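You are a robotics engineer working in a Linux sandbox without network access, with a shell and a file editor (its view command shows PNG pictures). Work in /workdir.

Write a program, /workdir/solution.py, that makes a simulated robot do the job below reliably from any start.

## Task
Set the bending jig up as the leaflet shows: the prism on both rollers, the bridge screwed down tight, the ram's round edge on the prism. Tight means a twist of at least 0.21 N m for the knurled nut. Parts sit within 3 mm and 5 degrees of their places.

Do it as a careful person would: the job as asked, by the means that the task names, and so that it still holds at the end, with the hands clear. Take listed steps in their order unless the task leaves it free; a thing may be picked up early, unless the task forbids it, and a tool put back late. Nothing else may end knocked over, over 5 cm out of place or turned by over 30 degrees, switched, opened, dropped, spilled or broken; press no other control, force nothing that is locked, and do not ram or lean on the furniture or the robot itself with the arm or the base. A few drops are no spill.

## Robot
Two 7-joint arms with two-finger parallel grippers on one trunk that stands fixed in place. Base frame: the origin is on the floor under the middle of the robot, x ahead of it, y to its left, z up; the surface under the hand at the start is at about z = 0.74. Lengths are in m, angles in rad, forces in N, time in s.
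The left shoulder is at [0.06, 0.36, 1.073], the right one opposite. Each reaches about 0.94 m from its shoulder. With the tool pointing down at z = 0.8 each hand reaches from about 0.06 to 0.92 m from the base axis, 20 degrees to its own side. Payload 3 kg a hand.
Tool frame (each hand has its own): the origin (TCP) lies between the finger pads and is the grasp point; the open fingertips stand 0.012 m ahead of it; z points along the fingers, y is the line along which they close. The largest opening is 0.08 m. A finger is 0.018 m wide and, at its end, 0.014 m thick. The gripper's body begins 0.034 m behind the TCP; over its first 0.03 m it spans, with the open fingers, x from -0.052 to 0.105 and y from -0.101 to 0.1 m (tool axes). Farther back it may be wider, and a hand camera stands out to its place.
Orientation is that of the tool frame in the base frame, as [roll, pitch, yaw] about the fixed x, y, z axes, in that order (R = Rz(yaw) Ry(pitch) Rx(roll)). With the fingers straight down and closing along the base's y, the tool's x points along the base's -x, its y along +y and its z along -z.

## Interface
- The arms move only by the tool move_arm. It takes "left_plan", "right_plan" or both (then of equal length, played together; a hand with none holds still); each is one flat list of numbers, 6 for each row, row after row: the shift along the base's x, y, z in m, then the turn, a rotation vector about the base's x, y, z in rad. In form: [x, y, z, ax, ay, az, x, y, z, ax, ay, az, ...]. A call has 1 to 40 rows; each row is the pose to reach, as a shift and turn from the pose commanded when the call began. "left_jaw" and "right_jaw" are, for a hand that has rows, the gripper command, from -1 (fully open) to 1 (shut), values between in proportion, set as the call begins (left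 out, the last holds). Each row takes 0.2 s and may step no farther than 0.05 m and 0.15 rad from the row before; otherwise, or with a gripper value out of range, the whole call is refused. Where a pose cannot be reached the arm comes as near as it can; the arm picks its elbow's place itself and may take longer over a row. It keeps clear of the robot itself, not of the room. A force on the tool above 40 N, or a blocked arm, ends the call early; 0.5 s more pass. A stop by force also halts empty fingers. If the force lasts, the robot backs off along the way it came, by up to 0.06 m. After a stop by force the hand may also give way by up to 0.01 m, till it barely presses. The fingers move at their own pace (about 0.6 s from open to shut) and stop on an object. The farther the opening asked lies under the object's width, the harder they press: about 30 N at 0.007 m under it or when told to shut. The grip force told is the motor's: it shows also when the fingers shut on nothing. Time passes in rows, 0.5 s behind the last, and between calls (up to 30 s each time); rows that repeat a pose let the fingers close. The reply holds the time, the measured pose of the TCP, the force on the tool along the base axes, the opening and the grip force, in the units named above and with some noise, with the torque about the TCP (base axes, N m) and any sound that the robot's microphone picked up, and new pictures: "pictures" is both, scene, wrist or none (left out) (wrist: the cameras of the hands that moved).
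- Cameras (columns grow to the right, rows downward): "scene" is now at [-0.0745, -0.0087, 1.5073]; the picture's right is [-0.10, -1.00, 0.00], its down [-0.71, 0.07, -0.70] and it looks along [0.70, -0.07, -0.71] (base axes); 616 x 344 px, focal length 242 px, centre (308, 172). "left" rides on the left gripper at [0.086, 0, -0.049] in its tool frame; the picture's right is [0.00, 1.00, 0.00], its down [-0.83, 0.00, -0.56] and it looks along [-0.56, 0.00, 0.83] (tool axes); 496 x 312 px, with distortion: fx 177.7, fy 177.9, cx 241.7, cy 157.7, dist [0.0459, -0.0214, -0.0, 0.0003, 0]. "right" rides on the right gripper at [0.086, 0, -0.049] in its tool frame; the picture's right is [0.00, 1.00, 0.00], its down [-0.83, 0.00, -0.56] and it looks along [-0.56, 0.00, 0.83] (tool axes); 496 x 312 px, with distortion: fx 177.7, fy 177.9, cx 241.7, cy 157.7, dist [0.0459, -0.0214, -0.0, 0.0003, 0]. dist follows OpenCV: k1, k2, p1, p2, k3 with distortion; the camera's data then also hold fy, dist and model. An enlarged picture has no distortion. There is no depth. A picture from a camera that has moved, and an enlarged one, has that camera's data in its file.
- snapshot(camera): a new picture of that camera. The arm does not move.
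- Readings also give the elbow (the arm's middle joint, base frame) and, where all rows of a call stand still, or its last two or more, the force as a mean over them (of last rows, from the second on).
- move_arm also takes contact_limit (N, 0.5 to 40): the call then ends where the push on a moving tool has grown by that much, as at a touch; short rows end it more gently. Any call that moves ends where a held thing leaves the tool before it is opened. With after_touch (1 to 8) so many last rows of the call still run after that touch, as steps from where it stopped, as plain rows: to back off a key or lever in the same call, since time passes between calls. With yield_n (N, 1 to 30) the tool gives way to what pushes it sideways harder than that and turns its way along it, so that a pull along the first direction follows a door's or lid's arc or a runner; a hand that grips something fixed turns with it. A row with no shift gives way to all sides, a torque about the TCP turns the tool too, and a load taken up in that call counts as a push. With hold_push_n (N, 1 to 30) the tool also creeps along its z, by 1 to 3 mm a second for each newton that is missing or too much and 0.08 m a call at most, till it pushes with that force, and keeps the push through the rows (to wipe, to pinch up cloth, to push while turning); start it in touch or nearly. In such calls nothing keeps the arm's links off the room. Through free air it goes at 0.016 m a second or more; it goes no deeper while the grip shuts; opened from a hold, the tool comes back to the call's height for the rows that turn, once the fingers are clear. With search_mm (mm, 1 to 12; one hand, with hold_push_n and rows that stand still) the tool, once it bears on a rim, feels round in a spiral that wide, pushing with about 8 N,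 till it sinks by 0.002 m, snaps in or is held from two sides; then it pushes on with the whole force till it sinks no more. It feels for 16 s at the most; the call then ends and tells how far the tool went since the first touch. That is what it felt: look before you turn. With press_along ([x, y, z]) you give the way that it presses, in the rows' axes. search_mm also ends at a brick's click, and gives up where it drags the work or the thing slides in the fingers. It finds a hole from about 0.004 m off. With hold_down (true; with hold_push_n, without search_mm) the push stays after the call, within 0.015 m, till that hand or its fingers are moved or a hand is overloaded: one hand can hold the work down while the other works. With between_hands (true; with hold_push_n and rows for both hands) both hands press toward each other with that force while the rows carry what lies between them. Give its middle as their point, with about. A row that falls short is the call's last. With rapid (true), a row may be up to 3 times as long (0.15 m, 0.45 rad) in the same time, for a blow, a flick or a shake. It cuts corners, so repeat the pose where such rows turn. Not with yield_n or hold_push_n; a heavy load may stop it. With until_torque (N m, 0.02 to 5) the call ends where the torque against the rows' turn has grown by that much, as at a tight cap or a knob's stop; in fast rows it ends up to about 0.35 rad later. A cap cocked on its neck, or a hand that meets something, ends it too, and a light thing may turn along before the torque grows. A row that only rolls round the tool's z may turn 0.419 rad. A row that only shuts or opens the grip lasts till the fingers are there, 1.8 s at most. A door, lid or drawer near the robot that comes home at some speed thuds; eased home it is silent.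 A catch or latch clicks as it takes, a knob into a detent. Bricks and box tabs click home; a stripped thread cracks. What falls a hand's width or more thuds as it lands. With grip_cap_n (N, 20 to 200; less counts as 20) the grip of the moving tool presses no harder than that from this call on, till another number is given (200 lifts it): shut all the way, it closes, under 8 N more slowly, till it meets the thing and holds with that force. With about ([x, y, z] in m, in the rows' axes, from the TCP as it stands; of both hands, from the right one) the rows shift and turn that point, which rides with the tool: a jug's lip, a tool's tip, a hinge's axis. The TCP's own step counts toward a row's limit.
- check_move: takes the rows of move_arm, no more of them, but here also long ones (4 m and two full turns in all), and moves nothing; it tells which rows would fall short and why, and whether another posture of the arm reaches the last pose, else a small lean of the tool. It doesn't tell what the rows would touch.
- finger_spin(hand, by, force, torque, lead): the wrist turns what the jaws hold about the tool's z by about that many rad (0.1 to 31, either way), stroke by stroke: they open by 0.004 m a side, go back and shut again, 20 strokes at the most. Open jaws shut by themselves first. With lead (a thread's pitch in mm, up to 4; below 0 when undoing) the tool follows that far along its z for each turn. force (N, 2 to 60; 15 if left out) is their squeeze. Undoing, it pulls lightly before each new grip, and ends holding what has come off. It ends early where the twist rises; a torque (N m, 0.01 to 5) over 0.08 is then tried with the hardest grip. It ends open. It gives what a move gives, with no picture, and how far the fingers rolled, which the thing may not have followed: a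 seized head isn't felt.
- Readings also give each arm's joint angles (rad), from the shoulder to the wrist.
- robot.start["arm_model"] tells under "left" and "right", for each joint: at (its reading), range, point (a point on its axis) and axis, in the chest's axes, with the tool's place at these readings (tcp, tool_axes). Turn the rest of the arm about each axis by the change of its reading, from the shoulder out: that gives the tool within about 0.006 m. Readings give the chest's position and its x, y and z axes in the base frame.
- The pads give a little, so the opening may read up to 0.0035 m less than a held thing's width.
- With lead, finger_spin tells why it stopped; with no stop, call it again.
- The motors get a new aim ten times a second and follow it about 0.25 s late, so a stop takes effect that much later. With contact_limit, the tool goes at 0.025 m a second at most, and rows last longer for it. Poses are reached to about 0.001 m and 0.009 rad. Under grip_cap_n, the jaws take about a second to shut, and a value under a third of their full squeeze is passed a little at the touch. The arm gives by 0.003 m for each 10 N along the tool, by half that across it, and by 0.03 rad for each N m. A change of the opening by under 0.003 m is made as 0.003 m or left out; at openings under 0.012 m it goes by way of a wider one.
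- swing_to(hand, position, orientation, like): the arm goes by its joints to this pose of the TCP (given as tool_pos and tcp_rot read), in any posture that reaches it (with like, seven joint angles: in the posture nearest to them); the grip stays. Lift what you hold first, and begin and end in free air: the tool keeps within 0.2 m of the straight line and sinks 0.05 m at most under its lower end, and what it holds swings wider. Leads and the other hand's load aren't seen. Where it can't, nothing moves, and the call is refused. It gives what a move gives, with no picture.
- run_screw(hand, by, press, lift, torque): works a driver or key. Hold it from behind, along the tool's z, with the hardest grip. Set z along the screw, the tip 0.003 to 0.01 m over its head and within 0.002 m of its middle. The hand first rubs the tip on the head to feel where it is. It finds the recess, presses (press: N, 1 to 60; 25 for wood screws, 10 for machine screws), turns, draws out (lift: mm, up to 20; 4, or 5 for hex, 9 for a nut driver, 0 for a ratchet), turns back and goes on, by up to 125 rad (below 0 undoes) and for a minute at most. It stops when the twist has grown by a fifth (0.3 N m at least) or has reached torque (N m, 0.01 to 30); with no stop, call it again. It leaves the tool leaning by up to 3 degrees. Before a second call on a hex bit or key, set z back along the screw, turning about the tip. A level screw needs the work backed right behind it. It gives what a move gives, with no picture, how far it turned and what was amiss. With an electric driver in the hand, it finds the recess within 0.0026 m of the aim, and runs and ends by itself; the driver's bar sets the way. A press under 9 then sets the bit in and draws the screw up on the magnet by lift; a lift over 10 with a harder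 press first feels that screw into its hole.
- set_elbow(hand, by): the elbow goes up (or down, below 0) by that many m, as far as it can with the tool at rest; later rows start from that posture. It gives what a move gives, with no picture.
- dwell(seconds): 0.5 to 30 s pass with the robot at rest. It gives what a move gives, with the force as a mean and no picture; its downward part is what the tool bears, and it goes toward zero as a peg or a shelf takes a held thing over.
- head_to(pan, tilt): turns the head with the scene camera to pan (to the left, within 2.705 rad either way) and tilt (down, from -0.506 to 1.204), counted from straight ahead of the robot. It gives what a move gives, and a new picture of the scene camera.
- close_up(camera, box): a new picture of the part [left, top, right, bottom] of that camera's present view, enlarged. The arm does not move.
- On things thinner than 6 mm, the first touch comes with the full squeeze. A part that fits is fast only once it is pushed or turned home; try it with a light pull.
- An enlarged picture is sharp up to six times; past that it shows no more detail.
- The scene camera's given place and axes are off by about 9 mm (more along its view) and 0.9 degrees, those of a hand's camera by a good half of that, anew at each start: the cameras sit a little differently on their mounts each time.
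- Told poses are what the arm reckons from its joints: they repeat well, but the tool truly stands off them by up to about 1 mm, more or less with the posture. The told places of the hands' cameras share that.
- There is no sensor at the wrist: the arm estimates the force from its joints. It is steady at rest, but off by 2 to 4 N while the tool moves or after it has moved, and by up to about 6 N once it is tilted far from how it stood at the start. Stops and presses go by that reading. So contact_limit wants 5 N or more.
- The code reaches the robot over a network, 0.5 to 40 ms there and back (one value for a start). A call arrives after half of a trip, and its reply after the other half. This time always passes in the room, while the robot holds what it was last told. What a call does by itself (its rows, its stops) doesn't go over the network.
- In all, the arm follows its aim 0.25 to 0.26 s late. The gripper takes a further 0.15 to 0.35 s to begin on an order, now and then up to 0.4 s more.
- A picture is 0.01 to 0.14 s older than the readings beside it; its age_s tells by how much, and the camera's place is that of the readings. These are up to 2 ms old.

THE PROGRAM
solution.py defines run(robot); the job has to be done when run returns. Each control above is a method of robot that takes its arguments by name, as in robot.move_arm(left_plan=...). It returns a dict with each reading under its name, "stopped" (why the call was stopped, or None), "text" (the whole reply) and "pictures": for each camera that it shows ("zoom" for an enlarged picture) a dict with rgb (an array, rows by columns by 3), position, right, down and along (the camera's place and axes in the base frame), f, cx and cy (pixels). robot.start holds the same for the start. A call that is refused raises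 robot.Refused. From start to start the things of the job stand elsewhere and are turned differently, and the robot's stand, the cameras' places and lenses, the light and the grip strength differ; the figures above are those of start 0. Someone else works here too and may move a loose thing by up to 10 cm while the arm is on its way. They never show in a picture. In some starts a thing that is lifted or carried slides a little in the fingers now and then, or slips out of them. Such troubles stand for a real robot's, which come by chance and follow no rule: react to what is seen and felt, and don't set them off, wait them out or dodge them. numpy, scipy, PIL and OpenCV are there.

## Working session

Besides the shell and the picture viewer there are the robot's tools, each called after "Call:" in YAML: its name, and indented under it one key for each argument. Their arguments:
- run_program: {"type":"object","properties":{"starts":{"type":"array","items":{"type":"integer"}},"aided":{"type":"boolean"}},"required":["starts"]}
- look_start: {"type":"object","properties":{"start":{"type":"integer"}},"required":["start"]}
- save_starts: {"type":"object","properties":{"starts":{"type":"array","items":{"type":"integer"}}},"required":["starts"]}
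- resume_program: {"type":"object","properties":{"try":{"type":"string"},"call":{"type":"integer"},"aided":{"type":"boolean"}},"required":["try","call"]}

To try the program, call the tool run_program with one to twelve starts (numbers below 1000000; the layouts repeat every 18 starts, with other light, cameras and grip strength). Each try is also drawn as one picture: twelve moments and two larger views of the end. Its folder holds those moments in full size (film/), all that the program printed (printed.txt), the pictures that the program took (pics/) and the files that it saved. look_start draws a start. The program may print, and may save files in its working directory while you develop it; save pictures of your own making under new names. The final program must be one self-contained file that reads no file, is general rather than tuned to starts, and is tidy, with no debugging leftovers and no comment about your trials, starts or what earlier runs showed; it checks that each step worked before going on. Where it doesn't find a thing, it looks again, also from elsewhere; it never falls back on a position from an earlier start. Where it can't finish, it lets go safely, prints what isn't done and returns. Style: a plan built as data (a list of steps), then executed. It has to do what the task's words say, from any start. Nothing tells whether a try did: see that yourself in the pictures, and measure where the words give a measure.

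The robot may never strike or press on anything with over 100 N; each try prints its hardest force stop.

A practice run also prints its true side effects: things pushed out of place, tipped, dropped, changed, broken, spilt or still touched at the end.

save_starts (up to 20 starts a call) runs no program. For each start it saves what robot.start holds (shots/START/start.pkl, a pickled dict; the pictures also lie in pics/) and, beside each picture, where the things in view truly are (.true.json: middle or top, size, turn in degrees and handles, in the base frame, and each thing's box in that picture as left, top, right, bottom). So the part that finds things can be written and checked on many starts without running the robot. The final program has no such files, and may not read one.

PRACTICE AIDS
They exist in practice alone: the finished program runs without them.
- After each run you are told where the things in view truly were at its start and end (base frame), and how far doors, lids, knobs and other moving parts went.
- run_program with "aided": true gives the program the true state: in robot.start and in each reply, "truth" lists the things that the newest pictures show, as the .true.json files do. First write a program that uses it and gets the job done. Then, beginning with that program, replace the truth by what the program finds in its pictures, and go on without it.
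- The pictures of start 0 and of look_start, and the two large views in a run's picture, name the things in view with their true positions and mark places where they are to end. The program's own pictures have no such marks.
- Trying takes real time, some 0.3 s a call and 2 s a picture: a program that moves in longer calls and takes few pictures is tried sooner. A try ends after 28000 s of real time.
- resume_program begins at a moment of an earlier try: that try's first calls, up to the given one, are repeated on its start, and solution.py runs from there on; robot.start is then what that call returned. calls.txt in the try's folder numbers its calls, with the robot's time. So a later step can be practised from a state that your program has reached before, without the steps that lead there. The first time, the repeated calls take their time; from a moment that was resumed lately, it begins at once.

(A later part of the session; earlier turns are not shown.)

Call:
run_program:
  starts: [20,23,30,35,18,19,21,22,24,25,26,27]
  aided: true

```text
start 20: the program crashed; ended at 5 s after 4 calls; force stops 0; side effects: none; picture: runs/014_start20/film.png
truly, at the start (base frame, m): support roller middle [0.586, 0.299, 0.761], turned -105.0 degrees; support roller middle [0.57, 0.239, 0.761], turned -105.0 degrees; concrete prism middle [0.431, -0.095, 0.76], turned 49.0 degrees; blue bridge middle [0.567, -0.286, 0.749], turned -65.0 degrees; loading ram middle [0.722, -0.158, 0.75], turned -151.0 degrees; knurled nut middle [0.652, 0.328, 0.752], turned 175.0 degrees; knurled nut middle [0.639, -0.097, 0.747], turned 94.0 degrees; parts board middle [0.612, 0.26, 0.75], turned -105.0 degrees; wooden holder middle [0.693, -0.25, 0.754], turned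 -90.0 degrees; bending jig base middle [0.658, 0.04, 0.81], turned -90.0 degrees; leaflet middle [0.853, 0.144, 0.873], turned -91.0 degrees
truly, at the end (base frame, m): support roller middle [0.586, 0.299, 0.761], turned -105.0 degrees; support roller middle [0.57, 0.239, 0.761], turned -105.0 degrees; concrete prism middle [0.431, -0.095, 0.76], turned 49.0 degrees; blue bridge middle [0.567, -0.286, 0.749], turned -65.0 degrees; loading ram middle [0.722, -0.158, 0.75], turned -151.0 degrees; knurled nut middle [0.652, 0.328, 0.752], turned 175.0 degrees; knurled nut middle [0.639, -0.097, 0.747], turned 94.0 degrees; parts board middle [0.612, 0.26, 0.75], turned -105.0 degrees
['roller', 'roller', 'prism', 'bridge', 'ram', 'nut', 'nut', 'board']
Traceback (most recent call last):
  File "solution.py", line 812, in run
    jig=room.all('jig')[0]
        ~~~~~~~~~~~~~~~^^^
IndexError: list index out of range

start 23: the program crashed; ended at 6 s after 4 calls; force stops 0; side effects: none; picture: runs/014_start23/film.png
truly, at the start (base frame, m): support roller middle [0.774, 0.224, 0.761], turned -94.0 degrees; support roller middle [0.769, 0.163, 0.761], turned -94.0 degrees; concrete prism middle [0.623, -0.276, 0.76], turned -85.0 degrees; blue bridge middle [0.878, -0.119, 0.749], turned 8.0 degrees; loading ram middle [0.59, -0.121, 0.75], turned -36.0 degrees; knurled nut middle [0.654, 0.012, 0.747], turned 81.0 degrees; knurled nut middle [0.606, 0.184, 0.747], turned 161.0 degrees; parts board middle [0.807, 0.191, 0.75], turned -94.0 degrees; wooden holder middle [0.793, -0.3, 0.754], turned -90.0 degrees; bending jig base middle [0.758, -0.01, 0.81], turned -90.0 degrees
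truly, at the end (base frame, m): support roller middle [0.774, 0.224, 0.761], turned -94.0 degrees; support roller middle [0.769, 0.163, 0.761], turned -94.0 degrees; concrete prism middle [0.623, -0.276, 0.76], turned -85.0 degrees; blue bridge middle [0.878, -0.119, 0.749], turned 8.0 degrees; loading ram middle [0.59, -0.121, 0.75], turned -36.0 degrees; knurled nut middle [0.654, 0.012, 0.747], turned 81.0 degrees; knurled nut middle [0.606, 0.184, 0.747], turned 161.0 degrees
['roller', 'roller', 'prism', 'bridge', 'ram', 'nut', 'nut']
Traceback (most recent call last):
  File "solution.py", line 812, in run
    jig=room.all('jig')[0]
        ~~~~~~~~~~~~~~~^^^
IndexError: list index out of range

start 30: the program crashed; ended at 5 s after 4 calls; force stops 0; side effects: none; picture: runs/014_start30/film.png
truly, at the start (base frame, m): support roller middle [0.581, 0.282, 0.761], turned -100.0 degrees; support roller middle [0.57, 0.221, 0.761], turned -100.0 degrees; concrete prism middle [0.532, -0.251, 0.76], turned 116.0 degrees; blue bridge middle [0.694, -0.14, 0.749], turned -122.0 degrees; loading ram middle [0.93, -0.233, 0.75], turned 86.0 degrees; knurled nut middle [0.671, 0.407, 0.747], turned 116.0 degrees; knurled nut middle [0.666, 0.316, 0.749], turned 47.0 degrees; parts board middle [0.61, 0.246, 0.75], turned -100.0 degrees; wooden holder middle [0.743, -0.25, 0.754], turned -90.0 degrees; bending jig base middle [0.708, 0.04, 0.81], turned -90.0 degrees
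truly, at the end (base frame, m): support roller middle [0.581, 0.282, 0.761], turned -100.0 degrees; support roller middle [0.57, 0.221, 0.761], turned -100.0 degrees; concrete prism middle [0.532, -0.251, 0.76], turned 116.0 degrees; blue bridge middle [0.694, -0.14, 0.749], turned -122.0 degrees; loading ram middle [0.93, -0.233, 0.75], turned 86.0 degrees; knurled nut middle [0.671, 0.407, 0.747], turned 116.0 degrees; knurled nut middle [0.666, 0.316, 0.749], turned 47.0 degrees; parts board middle [0.61, 0.246, 0.75], turned -100.0 degrees
['roller', 'roller', 'prism', 'bridge', 'ram', 'nut', 'nut', 'board']
Traceback (most recent call last):
  File "solution.py", line 812, in run
    jig=room.all('jig')[0]
        ~~~~~~~~~~~~~~~^^^
IndexError: list index out of range

start 35: the program crashed; ended at 6 s after 4 calls; force stops 0; side effects: none; picture: runs/014_start35/film.png
truly, at the start (base frame, m): support roller middle [0.577, 0.252, 0.761], turned -91.0 degrees; support roller middle [0.576, 0.191, 0.761], turned -91.0 degrees; concrete prism middle [0.436, 0.056, 0.76], turned 107.0 degrees; blue bridge middle [0.407, -0.238, 0.749], turned 50.0 degrees; loading ram middle [0.509, -0.366, 0.75], turned -119.0 degrees; knurled nut middle [0.695, 0.28, 0.751], turned -84.0 degrees; knurled nut middle [0.433, 0.202, 0.747], turned 128.0 degrees; wooden holder middle [0.643, -0.3, 0.754], turned -90.0 degrees; parts board middle [0.612, 0.221, 0.75], turned -91.0 degrees; bending jig base middle [0.608, -0.01, 0.81], turned -90.0 degrees
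truly, at the end (base frame, m): support roller middle [0.577, 0.252, 0.761], turned -91.0 degrees; support roller middle [0.576, 0.191, 0.761], turned -91.0 degrees; concrete prism middle [0.436, 0.056, 0.76], turned 107.0 degrees; blue bridge middle [0.407, -0.238, 0.749], turned 50.0 degrees; loading ram middle [0.509, -0.366, 0.75], turned -119.0 degrees; knurled nut middle [0.695, 0.28, 0.751], turned -84.0 degrees; knurled nut middle [0.433, 0.202, 0.747], turned 128.0 degrees; wooden holder middle [0.643, -0.3, 0.754], turned -90.0 degrees; parts board middle [0.612, 0.221, 0.75], turned -91.0 degrees
['roller', 'roller', 'prism', 'bridge', 'ram', 'nut', 'nut', 'holder', 'board']
Traceback (most recent call last):
  File "solution.py", line 812, in run
    jig=room.all('jig')[0]
        ~~~~~~~~~~~~~~~^^^
IndexError: list index out of range

start 18: the program crashed; ended at 5 s after 4 calls; force stops 0; side effects: none; picture: runs/014_start18/film.png
truly, at the start (base frame, m): support roller middle [0.646, 0.282, 0.761], turned -101.0 degrees; support roller middle [0.635, 0.222, 0.761], turned -101.0 degrees; concrete prism middle [0.63, -0.34, 0.76], turned 69.0 degrees; blue bridge middle [0.751, -0.205, 0.749], turned 106.0 degrees; loading ram middle [0.535, -0.081, 0.75], turned -71.0 degrees; knurled nut middle [0.53, 0.081, 0.747], turned -88.0 degrees; knurled nut middle [0.815, 0.137, 0.747], turned 62.0 degrees; parts board middle [0.675, 0.245, 0.75], turned -101.0 degrees; bending jig base middle [0.758, -0.01, 0.81], turned -90.0 degrees; wooden holder middle [0.793, -0.3, 0.754], turned -90.0 degrees; leaflet middle [0.997, 0.013, 0.873], turned -104.0 degrees
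truly, at the end (base frame, m): support roller middle [0.646, 0.282, 0.761], turned -101.0 degrees; support roller middle [0.635, 0.222, 0.761], turned -101.0 degrees; concrete prism middle [0.63, -0.34, 0.76], turned 69.0 degrees; blue bridge middle [0.751, -0.205, 0.749], turned 106.0 degrees; loading ram middle [0.535, -0.081, 0.75], turned -71.0 degrees; knurled nut middle [0.53, 0.081, 0.747], turned -88.0 degrees; knurled nut middle [0.815, 0.137, 0.747], turned 62.0 degrees
['roller', 'roller', 'prism', 'bridge', 'ram', 'nut', 'nut']
Traceback (most recent call last):
  File "solution.py", line 812, in run
    jig=room.all('jig')[0]
        ~~~~~~~~~~~~~~~^^^
IndexError: list index out of range

start 19: the program crashed; ended at 5 s after 4 calls; force stops 0; side effects: none; picture: runs/014_start19/film.png
truly, at the start (base frame, m): support roller middle [0.655, 0.299, 0.761], turned -91.0 degrees; support roller middle [0.654, 0.238, 0.761], turned -91.0 degrees; concrete prism middle [0.817, -0.364, 0.76], turned 148.0 degrees; blue bridge middle [0.512, 0.127, 0.749], turned 4.0 degrees; loading ram middle [0.444, -0.13, 0.75], turned -117.0 degrees; knurled nut middle [0.49, 0.232, 0.747], turned 171.0 degrees; knurled nut middle [0.516, 0.337, 0.747], turned 3.0 degrees; parts board middle [0.69, 0.268, 0.75], turned -91.0 degrees; wooden holder middle [0.743, -0.25, 0.754], turned -90.0 degrees; bending jig base middle [0.708, 0.04, 0.81], turned -90.0 degrees
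truly, at the end (base frame, m): support roller middle [0.655, 0.299, 0.761], turned -91.0 degrees; support roller middle [0.654, 0.238, 0.761], turned -91.0 degrees; concrete prism middle [0.817, -0.364, 0.76], turned 148.0 degrees; blue bridge middle [0.512, 0.127, 0.749], turned 4.0 degrees; loading ram middle [0.444, -0.13, 0.75], turned -117.0 degrees; knurled nut middle [0.49, 0.232, 0.747], turned 171.0 degrees; knurled nut middle [0.516, 0.337, 0.747], turned 3.0 degrees; parts board middle [0.69, 0.268, 0.75], turned -91.0 degrees
['roller', 'roller', 'prism', 'bridge', 'ram', 'nut', 'nut', 'board']
Traceback (most recent call last):
  File "solution.py", line 812, in run
    jig=room.all('jig')[0]
        ~~~~~~~~~~~~~~~^^^
IndexError: list index out of range

start 21: the program crashed; ended at 5 s after 4 calls; force stops 0; side effects: none; picture: runs/014_start21/film.png
truly, at the start (base frame, m): support roller middle [0.526, 0.283, 0.761], turned -102.0 degrees; support roller middle [0.514, 0.223, 0.761], turned -102.0 degrees; concrete prism middle [0.467, -0.214, 0.76], turned 149.0 degrees; blue bridge middle [0.787, -0.173, 0.749], turned 37.0 degrees; loading ram middle [0.488, -0.067, 0.75], turned -2.0 degrees; knurled nut middle [0.53, -0.002, 0.747], turned 13.0 degrees; knurled nut middle [0.59, 0.284, 0.755], turned 22.0 degrees; bending jig base middle [0.658, -0.01, 0.81], turned -90.0 degrees; wooden holder middle [0.693, -0.3, 0.754], turned -90.0 degrees; parts board middle [0.554, 0.246, 0.75], turned -102.0 degrees
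truly, at the end (base frame, m): support roller middle [0.526, 0.283, 0.761], turned -102.0 degrees; support roller middle [0.514, 0.223, 0.761], turned -102.0 degrees; concrete prism middle [0.467, -0.214, 0.76], turned 149.0 degrees; blue bridge middle [0.787, -0.173, 0.749], turned 37.0 degrees; loading ram middle [0.488, -0.067, 0.75], turned -2.0 degrees; knurled nut middle [0.53, -0.002, 0.747], turned 13.0 degrees; knurled nut middle [0.59, 0.284, 0.755], turned 22.0 degrees; parts board middle [0.554, 0.246, 0.75], turned -102.0 degrees; wooden holder middle [0.693, -0.3, 0.754], turned -90.0 degrees
['roller', 'roller', 'prism', 'bridge', 'ram', 'nut', 'nut', 'board', 'holder']
Traceback (most recent call last):
  File "solution.py", line 812, in run
    jig=room.all('jig')[0]
        ~~~~~~~~~~~~~~~^^^
IndexError: list index out of range

start 22: the program crashed; ended at 5 s after 4 calls; force stops 0; side effects: none; picture: runs/014_start22/film.png
truly, at the start (base frame, m): support roller middle [0.532, 0.209, 0.761], turned -113.0 degrees; support roller middle [0.508, 0.152, 0.761], turned -113.0 degrees; concrete prism middle [0.475, -0.027, 0.76], turned -47.0 degrees; blue bridge middle [0.596, -0.322, 0.749], turned -158.0 degrees; loading ram middle [0.793, -0.027, 0.75], turned 101.0 degrees; knurled nut middle [0.712, 0.206, 0.747], turned -151.0 degrees; knurled nut middle [0.772, 0.101, 0.747], turned -149.0 degrees; bending jig base middle [0.658, -0.06, 0.81], turned -90.0 degrees; wooden holder middle [0.693, -0.35, 0.754], turned -90.0 degrees; parts board middle [0.552, 0.167, 0.75], turned -113.0 degrees
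truly, at the end (base frame, m): support roller middle [0.532, 0.209, 0.761], turned -113.0 degrees; support roller middle [0.508, 0.152, 0.761], turned -113.0 degrees; concrete prism middle [0.475, -0.027, 0.76], turned -47.0 degrees; blue bridge middle [0.596, -0.322, 0.749], turned -158.0 degrees; loading ram middle [0.793, -0.027, 0.75], turned 101.0 degrees; knurled nut middle [0.712, 0.206, 0.747], turned -151.0 degrees; knurled nut middle [0.772, 0.101, 0.747], turned -149.0 degrees; wooden holder middle [0.693, -0.35, 0.754], turned -90.0 degrees
['roller', 'roller', 'prism', 'bridge', 'ram', 'nut', 'nut', 'holder']
Traceback (most recent call last):
  File "solution.py", line 812, in run
    jig=room.all('jig')[0]
        ~~~~~~~~~~~~~~~^^^
IndexError: list index out of range

start 24: the program crashed; ended at 5 s after 4 calls; force stops 0; side effects: none; picture: runs/014_start24/film.png
truly, at the start (base frame, m): support roller middle [0.725, 0.157, 0.761], turned -87.0 degrees; support roller middle [0.728, 0.095, 0.761], turned -87.0 degrees; concrete prism middle [0.623, -0.101, 0.76], turned -78.0 degrees; blue bridge middle [0.548, -0.275, 0.749], turned -138.0 degrees; loading ram middle [0.812, -0.296, 0.75], turned 126.0 degrees; knurled nut middle [0.845, 0.143, 0.75], turned -76.0 degrees; knurled nut middle [0.632, 0.077, 0.747], turned 93.0 degrees; parts board middle [0.761, 0.128, 0.75], turned -87.0 degrees; bending jig base middle [0.758, -0.11, 0.81], turned -90.0 degrees; wooden holder middle [0.793, -0.4, 0.754], turned -90.0 degrees
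truly, at the end (base frame, m): support roller middle [0.725, 0.157, 0.761], turned -87.0 degrees; support roller middle [0.728, 0.095, 0.761], turned -87.0 degrees; concrete prism middle [0.623, -0.101, 0.76], turned -78.0 degrees; blue bridge middle [0.548, -0.275, 0.749], turned -138.0 degrees; loading ram middle [0.812, -0.296, 0.75], turned 126.0 degrees; knurled nut middle [0.845, 0.143, 0.75], turned -76.0 degrees; knurled nut middle [0.632, 0.077, 0.747], turned 93.0 degrees
['roller', 'roller', 'prism', 'bridge', 'ram', 'nut', 'nut']
Traceback (most recent call last):
  File "solution.py", line 812, in run
    jig=room.all('jig')[0]
        ~~~~~~~~~~~~~~~^^^
IndexError: list index out of range

start 25: the program crashed; ended at 6 s after 4 calls; force stops 0; side effects: none; picture: runs/014_start25/film.png
truly, at the start (base frame, m): support roller middle [0.676, 0.234, 0.761], turned -81.0 degrees; support roller middle [0.686, 0.174, 0.761], turned -81.0 degrees; concrete prism middle [0.625, -0.239, 0.76], turned -38.0 degrees; blue bridge middle [0.461, -0.289, 0.749], turned 37.0 degrees; loading ram middle [0.768, -0.218, 0.75], turned 62.0 degrees; knurled nut middle [0.431, 0.034, 0.747], turned 140.0 degrees; knurled nut middle [0.661, 0.092, 0.747], turned -124.0 degrees; wooden holder middle [0.693, -0.35, 0.754], turned -90.0 degrees; parts board middle [0.716, 0.209, 0.75], turned -81.0 degrees; bending jig base middle [0.658, -0.06, 0.81], turned -90.0 degrees; leaflet middle [0.942, -0.084, 0.873], turned -90.0 degrees
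truly, at the end (base frame, m): support roller middle [0.676, 0.234, 0.761], turned -81.0 degrees; support roller middle [0.686, 0.174, 0.761], turned -81.0 degrees; concrete prism middle [0.625, -0.239, 0.76], turned -38.0 degrees; blue bridge middle [0.461, -0.289, 0.749], turned 37.0 degrees; loading ram middle [0.768, -0.218, 0.75], turned 62.0 degrees; knurled nut middle [0.431, 0.034, 0.747], turned 140.0 degrees; knurled nut middle [0.661, 0.092, 0.747], turned -124.0 degrees; wooden holder middle [0.693, -0.35, 0.754], turned -90.0 degrees
['roller', 'roller', 'prism', 'bridge', 'ram', 'nut', 'nut', 'holder']
Traceback (most recent call last):
  File "solution.py", line 812, in run
    jig=room.all('jig')[0]
        ~~~~~~~~~~~~~~~^^^
IndexError: list index out of range

start 26: the program crashed; ended at 5 s after 4 calls; force stops 0; side effects: none; picture: runs/014_start26/film.png
truly, at the start (base frame, m): support roller middle [0.689, 0.294, 0.761], turned -89.0 degrees; support roller middle [0.69, 0.233, 0.761], turned -89.0 degrees; concrete prism middle [0.599, -0.202, 0.76], turned 32.0 degrees; blue bridge middle [0.781, -0.147, 0.749], turned 57.0 degrees; loading ram middle [0.569, -0.064, 0.75], turned 59.0 degrees; knurled nut middle [0.533, 0.306, 0.747], turned 119.0 degrees; knurled nut middle [0.851, 0.27, 0.747], turned -29.0 degrees; parts board middle [0.725, 0.264, 0.75], turned -89.0 degrees; wooden holder middle [0.743, -0.25, 0.754], turned -90.0 degrees; bending jig base middle [0.708, 0.04, 0.81], turned -90.0 degrees
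truly, at the end (base frame, m): support roller middle [0.689, 0.294, 0.761], turned -89.0 degrees; support roller middle [0.69, 0.233, 0.761], turned -89.0 degrees; concrete prism middle [0.599, -0.202, 0.76], turned 32.0 degrees; blue bridge middle [0.781, -0.147, 0.749], turned 57.0 degrees; loading ram middle [0.569, -0.064, 0.75], turned 59.0 degrees; knurled nut middle [0.533, 0.306, 0.747], turned 119.0 degrees; knurled nut middle [0.851, 0.27, 0.747], turned -29.0 degrees
['roller', 'roller', 'prism', 'bridge', 'ram', 'nut', 'nut']
Traceback (most recent call last):
  File "solution.py", line 812, in run
    jig=room.all('jig')[0]
        ~~~~~~~~~~~~~~~^^^
IndexError: list index out of range

start 27: the program crashed; ended at 5 s after 4 calls; force stops 0; side effects: none; picture: runs/014_start27/film.png
truly, at the start (base frame, m): support roller middle [0.7, 0.343, 0.761], turned -90.0 degrees; support roller middle [0.7, 0.282, 0.761], turned -90.0 degrees; concrete prism middle [0.629, -0.151, 0.76], turned 98.0 degrees; blue bridge middle [0.804, -0.114, 0.749], turned -96.0 degrees; loading ram middle [0.529, -0.093, 0.75], turned -45.0 degrees; knurled nut middle [0.587, 0.162, 0.747], turned 35.0 degrees; knurled nut middle [0.609, 0.412, 0.747], turned -28.0 degrees; wooden holder middle [0.743, -0.2, 0.754], turned -90.0 degrees; parts board middle [0.735, 0.312, 0.75], turned -90.0 degrees; bending jig base middle [0.708, 0.09, 0.81], turned -90.0 degrees
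truly, at the end (base frame, m): support roller middle [0.7, 0.343, 0.761], turned -90.0 degrees; support roller middle [0.7, 0.282, 0.761], turned -90.0 degrees; concrete prism middle [0.629, -0.151, 0.76], turned 98.0 degrees; blue bridge middle [0.804, -0.114, 0.749], turned -96.0 degrees; loading ram middle [0.529, -0.093, 0.75], turned -45.0 degrees; knurled nut middle [0.587, 0.162, 0.747], turned 35.0 degrees; knurled nut middle [0.609, 0.412, 0.747], turned -28.0 degrees
['roller', 'roller', 'prism', 'bridge', 'ram', 'nut', 'nut']
Traceback (most recent call last):
  File "solution.py", line 812, in run
    jig=room.all('jig')[0]
        ~~~~~~~~~~~~~~~^^^
IndexError: list index out of range
```

```bash
cd /workdir && ls && ls runs | tail -30 && cat src/a_geom.py
```

```text
base_dev.py
dev.py
exp.sh
mont.py
pics
runs
shots
solution.py
src
start0
tmp
002_start0
003_start0
004_start0
005_start0
006_start10
007_start10
008_start0
008_start1
008_start9
009_start0
009_start9
010_start10
011_start10
012_start10
013_start20
013_start23
013_start30
013_start35
014_start18
014_start19
014_start20
014_start21
014_start22
014_start23
014_start24
014_start25
014_start26
014_start27
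014_start30
014_start35
import itertools
from functools import cached_property, lru_cache

import cv2
import numpy as np
from scipy.spatial import ConvexHull
from scipy.spatial.transform import Rotation

HANDS = ("left", "right")
X, Y, Z = np.eye(3)
deg = np.radians


# ---------------------------------------------------------------- frames

def frame(p=(0, 0, 0), R=None):
    T = np.eye(4)
    T[:3, 3] = p
    if R is not None:
        T[:3, :3] = R
    return T


def rot(vector):
    return cv2.Rodrigues(np.asarray(vector, float))[0]


def rotvec(R):
    return Rotation.from_matrix(R[:3, :3]).as_rotvec()


def turn(axis, angle):
    return frame(R=rot(np.multiply(axis, angle)))


def shift(x=0.0, y=0.0, z=0.0):
    return frame((x, y, z))


def twist(v):
    return frame(v[:3], rot(v[3:]))


def inv(T):
    return frame(-T[:3, :3].T @ T[:3, 3], T[:3, :3].T)


def apply(T, points):
    return np.asarray(points, float) @ T[:3, :3].T + T[:3, 3]


def unit(v):
    return v / np.maximum(np.linalg.norm(v, axis=-1, keepdims=True), 1e-12)


def heading(v):
    return np.arctan2(v[1], v[0])


def angle_between(a, b):
    return np.arccos(np.clip(unit(a) @ unit(b), -1, 1))


def apart(A, B):
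    """Distance and angle between two frames."""
    return np.linalg.norm(A[:3, 3] - B[:3, 3]), np.linalg.norm(rotvec(A[:3, :3] @ B[:3, :3].T))


def between(A, B, s):
    w = rotvec(B[:3, :3] @ A[:3, :3].T)
    return frame(A[:3, 3] + s * (B[:3, 3] - A[:3, 3]), rot(s * w) @ A[:3, :3])


DOWN = frame(R=np.diag([-1.0, 1.0, -1.0]))


def tool_pose(p, yaw=0.0, lean=(0, 0, 0)):
    """The tool with its fingers down, leant by a rotation vector and then turned about the vertical."""
    return frame(p, rot(yaw * Z) @ rot(lean)) @ DOWN


def yaw_and_lean(T):
    R = (T @ DOWN)[:3, :3]
    lean = unit(np.cross(Z, R[:, 2])) * angle_between(Z, R[:, 2])
    yaw = heading((rot(-lean) @ R)[:, 0])
    return yaw, rot(-yaw * Z) @ lean


def line(A, B, step=0.04):
    distance, angle = apart(A, B)
    n = int(max(distance / step, angle / 0.13)) + 1
    return [between(A, B, (i + 1) / n) for i in range(n)]


def raised(T, z):
    return shift(z=z - T[2, 3]) @ T


# ---------------------------------------------------------------- shapes

def ring(radius, z, n=16):
    a = np.arange(n) * 2 * np.pi / n
    return np.c_[radius * np.cos(a), radius * np.sin(a), np.full(n, z)]


def corners(xs, ys, zs):
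    return np.array(list(itertools.product(xs, ys, zs)), float)


class Shape:
    """Convex solids, which hide and collide, and the lines that a camera sees of them."""

    def __init__(self):
        self.solids, self.lines, self.circles, self.cones = [], [], [], []

    def solid(self, points, drawn=True):
        hull = ConvexHull(points)
        _, first, face = np.unique(np.round(hull.equations, 5) + 0.0, axis=0, return_index=True,
                                   return_inverse=True)
        self.solids.append((hull.equations[first], hull.points[hull.simplices]))
        for i, (corner, others) in enumerate(zip(hull.simplices, hull.neighbors)):
            for k, j in enumerate(others):
                if drawn and j > i and hull.equations[i, :3] @ hull.equations[j, :3] < 0.9:
                    self.lines.append(hull.points[np.delete(corner, k)])
        return self

    def box(self, xs, ys, zs, drawn=True):
        return self.solid(corners(xs, ys, zs), drawn)

    def round(self, profile, at=np.eye(4), drawn=True, rims=None):
        """A convex solid of revolution about the z of `at`, from (radius, z) pairs."""
        self.solid(apply(at, np.vstack([ring(r, z) for r, z in profile])), False)
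        if drawn:
            self.circles += [(at, r, z) for i, (r, z) in enumerate(profile) if rims is None or i in rims]
            self.cones += [(at, a[0], a[1], b[1]) for a, b in zip(profile, profile[1:]) if a[0] == b[0]]
        return self

    def circle(self, radius, z, at=np.eye(4)):
        self.circles.append((at, radius, z))
        return self

    def polyline(self, points):
        self.lines += [np.array(pair, float) for pair in zip(points, points[1:])]
        return self

    @cached_property
    def vertices(self):
        return np.unique(np.vstack([t.reshape(-1, 3) for _, t in self.solids]), axis=0)

    @cached_property
    def bounds(self):
        return np.array([self.vertices.min(axis=0), self.vertices.max(axis=0)])

    @cached_property
    def hull(self):
        return corners(*self.bounds.T)

    @cached_property
    def planes(self):
        sizes = [len(p) for p, _ in self.solids]
        return np.vstack([p for p, _ in self.solids]), np.cumsum([0] + sizes[:-1])

    @cached_property
    def skin(self):
        """Points all over the surface."""
        points, step = [], max(0.003, np.ptp(self.bounds, axis=0).max() / 50)
        for a, b, c in np.vstack([t for _, t in self.solids]):
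            a, b, c = max(((a, b, c), (b, c, a), (c, a, b)), key=lambda t: -np.linalg.norm(t[1] - t[2]))
            nu, nv = (int(np.linalg.norm(d) / step * 1.5) + 2 for d in (b - a, c - b))
            u, v = np.mgrid[0:1:nu * 1j, 0:1:nv * 1j].reshape(2, -1, 1)
            points.append(a + u * (b - a) + u * v * (c - b))
        points = np.vstack(points)
        return np.vstack([self.vertices, points[np.unique(np.round(points / step), axis=0, return_index=True)[1]]])

    def distance(self, points):
        """A lower bound of each point's distance; below zero inside."""
        planes, starts = self.planes
        return np.maximum.reduceat(points @ planes[:, :3].T + planes[:, 3], starts, axis=1).min(axis=1)

    def hides(self, eye, points, inset=0.0004):
        """Which points have a solid between them and the eye."""
        planes, starts = self.planes
        near = planes[:, :3] @ eye + planes[:, 3] + inset
        far = points @ planes[:, :3].T + planes[:, 3] + inset
        t = near / np.where(near == far, 1e-12, near - far)
        enter = np.where(near > 0, np.where(far > 0, 2.0, t), 0.0)
        leave = np.where((near <= 0) & (far > 0), t, 1.0)
        return (np.maximum.reduceat(enter, starts, axis=1) < np.minimum.reduceat(leave, starts, axis=1)).any(axis=1)

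    def outline(self, eye, step):
        """Points and directions of the lines that are seen from the eye."""
        lines, points, ways = list(self.lines), [], []
        for at, r, z0, z1 in self.cones:
            e = apply(inv(at), eye)
            spread = np.arccos(min(1.0, r / max(np.hypot(e[0], e[1]), 1e-9)))
            for a in (heading(e) - spread, heading(e) + spread):
                lines.append(apply(at, [[r * np.cos(a), r * np.sin(a), z] for z in (z0, z1)]))
        for a, b in lines:
            n = int(np.linalg.norm(b - a) / step)
            points.append(a + (b - a) * (np.arange(n)[:, None] + 0.5) / max(n, 1))
            ways.append(np.tile(unit(b - a), (n, 1)))
        for at, r, z in self.circles:
            rim = ring(r, z, max(6, int(2 * np.pi * r / step)))
            points.append(apply(at, rim))
            ways.append(unit(np.cross(Z, rim)) @ at[:3, :3].T)
        points, ways = np.vstack(points), np.vstack(ways)
        seen = ~self.hides(eye, points) if self.solids else np.ones(len(points), bool)
        return points[seen], ways[seen]


# ---------------------------------------------------------------- pictures

class Mount:
    """How a camera truly sits, against its told place."""

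    def __init__(self):
        self.pose = np.eye(4)


class View:
    """A picture with its camera's geometry."""

    def __init__(self, picture, mount):
        self.rgb = np.asarray(picture["rgb"])
        self.smooth = cv2.GaussianBlur(self.rgb.astype(np.float32), (0, 0), 0.7)
        axes = np.column_stack([picture[k] for k in ("right", "down", "along")])
        self.told = frame(picture["position"], Rotation.from_matrix(axes).as_matrix())
        self.mount, self.tool, self.hand = mount, None, []
        self.focal = np.array([picture["f"], picture.get("fy", picture["f"])])
        self.centre = np.array([picture["cx"], picture["cy"]]) - 0.5
        self.dist = picture.get("dist", (0.0, 0.0))[:2]
        self.size = np.array(self.rgb.shape[1::-1])

    @property
    def pose(self):
        return self.told @ self.mount.pose

    def project(self, points):
        q = apply(inv(self.pose), points)
        xy = q[..., :2] / np.maximum(q[..., 2:], 1e-3)
        r2 = np.minimum((xy ** 2).sum(axis=-1, keepdims=True), 3.0)
        return xy * (1 + self.dist[0] * r2 + self.dist[1] * r2 ** 2) * self.focal + self.centre

    def rays(self, pixels):
        bent = xy = (np.asarray(pixels, float) - self.centre) / self.focal
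        for _ in range(6):
            r2 = np.minimum((xy ** 2).sum(axis=-1, keepdims=True), 3.0)
            xy = bent / (1 + self.dist[0] * r2 + self.dist[1] * r2 ** 2)
        return np.concatenate([xy, np.ones_like(xy[..., :1])], axis=-1) @ self.pose[:3, :3].T

    def on_level(self, pixels, z):
        rays, eye = self.rays(pixels), self.pose[:3, 3]
        return eye + rays * (z - eye[2]) / np.minimum(rays[..., 2:], -1e-3)

    def inside(self, pixels, border=2):
        return ((pixels > border) & (pixels < self.size - 1 - border)).all(axis=-1)

    def pixel_size(self, point):
        return max(apply(inv(self.pose), point)[2], 0.03) / self.focal[0]

    def sample(self, pixels, image=None):
        flat = pixels.astype(np.float32).reshape(len(pixels), -1, 2)
        image = self.smooth if image is None else image
        values = cv2.remap(image, flat, None, cv2.INTER_LINEAR, borderMode=cv2.BORDER_REPLICATE)
        return values.reshape(pixels.shape[:-1] + image.shape[2:])


class Camera:
    def __init__(self, robot, name):
        self.robot, self.name, self.mount = robot, name, Mount()
        self.whole = View(robot.start["pictures"][name], self.mount)

    def take(self, points=None, told=None):
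        """A new picture: all that the camera sees, or enlarged round the points."""
        if points is None:
            return View(self.robot.snapshot(camera=self.name)["pictures"][self.name], self.mount)
        if told is not None:
            self.whole.told = told
        full = self.whole.size
        pixels = np.clip(self.whole.project(points), 0, full)
        size = full * np.clip(((np.ptp(pixels, axis=0) + 8) / full).max(), 1 / 5, 1)
        corner = np.clip((pixels.min(axis=0) + pixels.max(axis=0) - size) / 2, 0, full - size)
        box = [int(round(v)) for v in (*corner, *(corner + size))]
        return View(self.robot.close_up(camera=self.name, box=box)["pictures"]["zoom"], self.mount)


class Thing:
    def __init__(self, kind, shape, pose):
        self.kind, self.shape, self.pose = kind, shape, pose

    @property
    def place(self):
        return self.pose[:3, 3]

    def hides(self, eye, points, inset=-0.001):
        back = inv(self.pose)
        return self.shape.hides(apply(back, eye), apply(back, points), inset)


class Edges:
    """A thing's lines in a view, and the picture's steps of colour across them."""

    def __init__(self, view, thing, reach, screens=(), spacing=5):
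        self.view, self.thing = view, thing
        eye = view.pose[:3, 3]
        self.scale = view.pixel_size(thing.place)
        points, ways = thing.shape.outline(apply(inv(thing.pose), eye), spacing * self.scale)
        world = apply(thing.pose, points)
        pixels = view.project(world)
        along = view.project(apply(thing.pose, points + 1e-4 * ways)) - pixels
        keep = view.inside(pixels, 3) & (np.linalg.norm(along, axis=1) > 0.25e-4 / self.scale)
        for screen in screens:
            if screen is not thing and keep.any():
                keep[keep] = ~screen.hides(eye, world[keep])
        self.points, self.pixels, along = points[keep], pixels[keep], unit(along[keep])
        self.normals = along[:, ::-1] * (1, -1)
        self.reach = int(np.clip(reach / self.scale, 3, 120))
        self.steps = np.zeros((0, 2 * self.reach + 1))
        if keep.any():
            across = np.arange(-self.reach - 1, self.reach + 2)[None, :, None] * self.normals[:, None]
            colour = sum(view.sample(self.pixels[:, None] + across + k * along[:, None]) for k in (-1.5, 0, 1.5)) / 3
            light = 40 + colour.mean(axis=2)
            change = np.linalg.norm(colour[:, 2:] - colour[:, :-2], axis=2) / light[:, 1:-1]
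            self.steps = change / (change + 0.1)

    def offsets(self):
        """How far each line has moved across itself since the picture was sampled, in pixels."""
        moved = self.view.project(apply(self.thing.pose, self.points)) - self.pixels
        return (moved * self.normals).sum(axis=1)

    def nearest(self, offsets, width):
        """The likeliest step near each offset, and its weight."""
        s = self.steps
        peak = (s[:, 1:-1] >= s[:, :-2]) & (s[:, 1:-1] > s[:, 2:]) & (s[:, 1:-1] > 0.25)
        bend = np.minimum(s[:, :-2] - 2 * s[:, 1:-1] + s[:, 2:], -1e-6)
        where = np.arange(1 - self.reach, self.reach) + np.clip(0.5 * (s[:, :-2] - s[:, 2:]) / bend, -0.5, 0.5)
        weight = peak * s[:, 1:-1] ** 2 / (1 + ((where - offsets[:, None]) / width) ** 2) ** 2
        best = np.arange(len(s)), weight.argmax(axis=1)
        return where[best], weight[best]

    def support(self):
        """The share of the lines that the picture bears out."""
        if not len(self.points):
            return 0.0
        offsets, width = self.offsets(), max(1.2, 0.0005 / self.scale)
        where, weight = self.nearest(offsets, width)
        return float(np.mean((weight > 0) & (np.abs(where - offsets) < width)))


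class Freedom:
    """Ways in which a pose may change: twists in the frame `about`, scaled to what is expected."""

    def __init__(self, owner, spread, about=None):
        self.owner, self.first = owner, owner.pose.copy()
        self.about = self.first if about is None else about
        self.twists = np.diag(np.asarray(spread, float))[np.flatnonzero(spread)]
        self.value = np.zeros(len(self.twists))

    def set(self, value):
        self.value = np.array(value, float)
        self.owner.pose = self.about @ twist(self.value @ self.twists) @ inv(self.about) @ self.first


def slopes(edges, freedoms):
    """The offsets of all lines, and how they change with each freedom."""
    base, columns = np.concatenate([e.offsets() for e in edges]), []
    for freedom in freedoms:
        value = freedom.value
        for step in 0.01 * np.eye(len(value)):
            freedom.set(value + step)
            columns.append((np.concatenate([e.offsets() for e in edges]) - base) / 0.01)
        freedom.set(value)
    return base, np.column_stack(columns)


def fit(pairs, freedoms, widths=(0.002, 0.001, 0.0005, 0.0003)):
    """Moves the poses till the lines of each (view, thing, screens) lie on the picture's; gives their support."""
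    for width in widths:
        edges = [Edges(view, thing, 3 * width, screens) for view, thing, screens in pairs]
        used = [e for e in edges if len(e.points)]
        for _ in range(4 if used else 0):
            base, J = slopes(used, freedoms)
            parts = np.split(base, np.cumsum([len(e.points) for e in used])[:-1])
            found = [e.nearest(o, max(0.8, width / e.scale)) for e, o in zip(used, parts)]
            where, weight = (np.concatenate(v) for v in zip(*found))
            value = np.concatenate([f.value for f in freedoms])
            JW = J.T * weight * 0.1
            value += np.linalg.solve(JW @ J + np.eye(len(value)), JW @ (where - base) - value)
            for f, v in zip(freedoms, np.split(value, np.cumsum([len(f.value) for f in freedoms])[:-1])):
                f.set(v)
    return [e.support() for e in edges]


def sweep(view, thing, freedom, screens=(), counts=15):
    """Tries a grid of values within a freedom's spread and takes the one that the picture bears out best."""
    size = np.abs(thing.shape.vertices).max()
    reach = sum(np.linalg.norm(t[:3]) + size * np.linalg.norm(t[3:]) for t in freedom.twists) * 0.8
    edges = Edges(view, thing, reach, screens)
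    if len(edges.points) < 8:
        return
    _, J = slopes([edges], [freedom])
    counts = np.broadcast_to(counts, len(freedom.value))
    grid = np.array(list(itertools.product(*(np.linspace(-1, 1, n) for n in counts))))
    blur = max(1, int(np.max(np.abs(J).mean(axis=0) / counts)))
    steps = cv2.blur(cv2.dilate(edges.steps, np.ones((1, 2 * blur + 1))), (3, 1))
    index = np.clip(np.rint(grid @ J.T).astype(int) + edges.reach, 0, 2 * edges.reach)
    score = steps[np.arange(len(steps)), index].mean(axis=1) - 0.01 * (grid ** 2).sum(axis=1)
    freedom.set(freedom.value + grid[score.argmax()])
```

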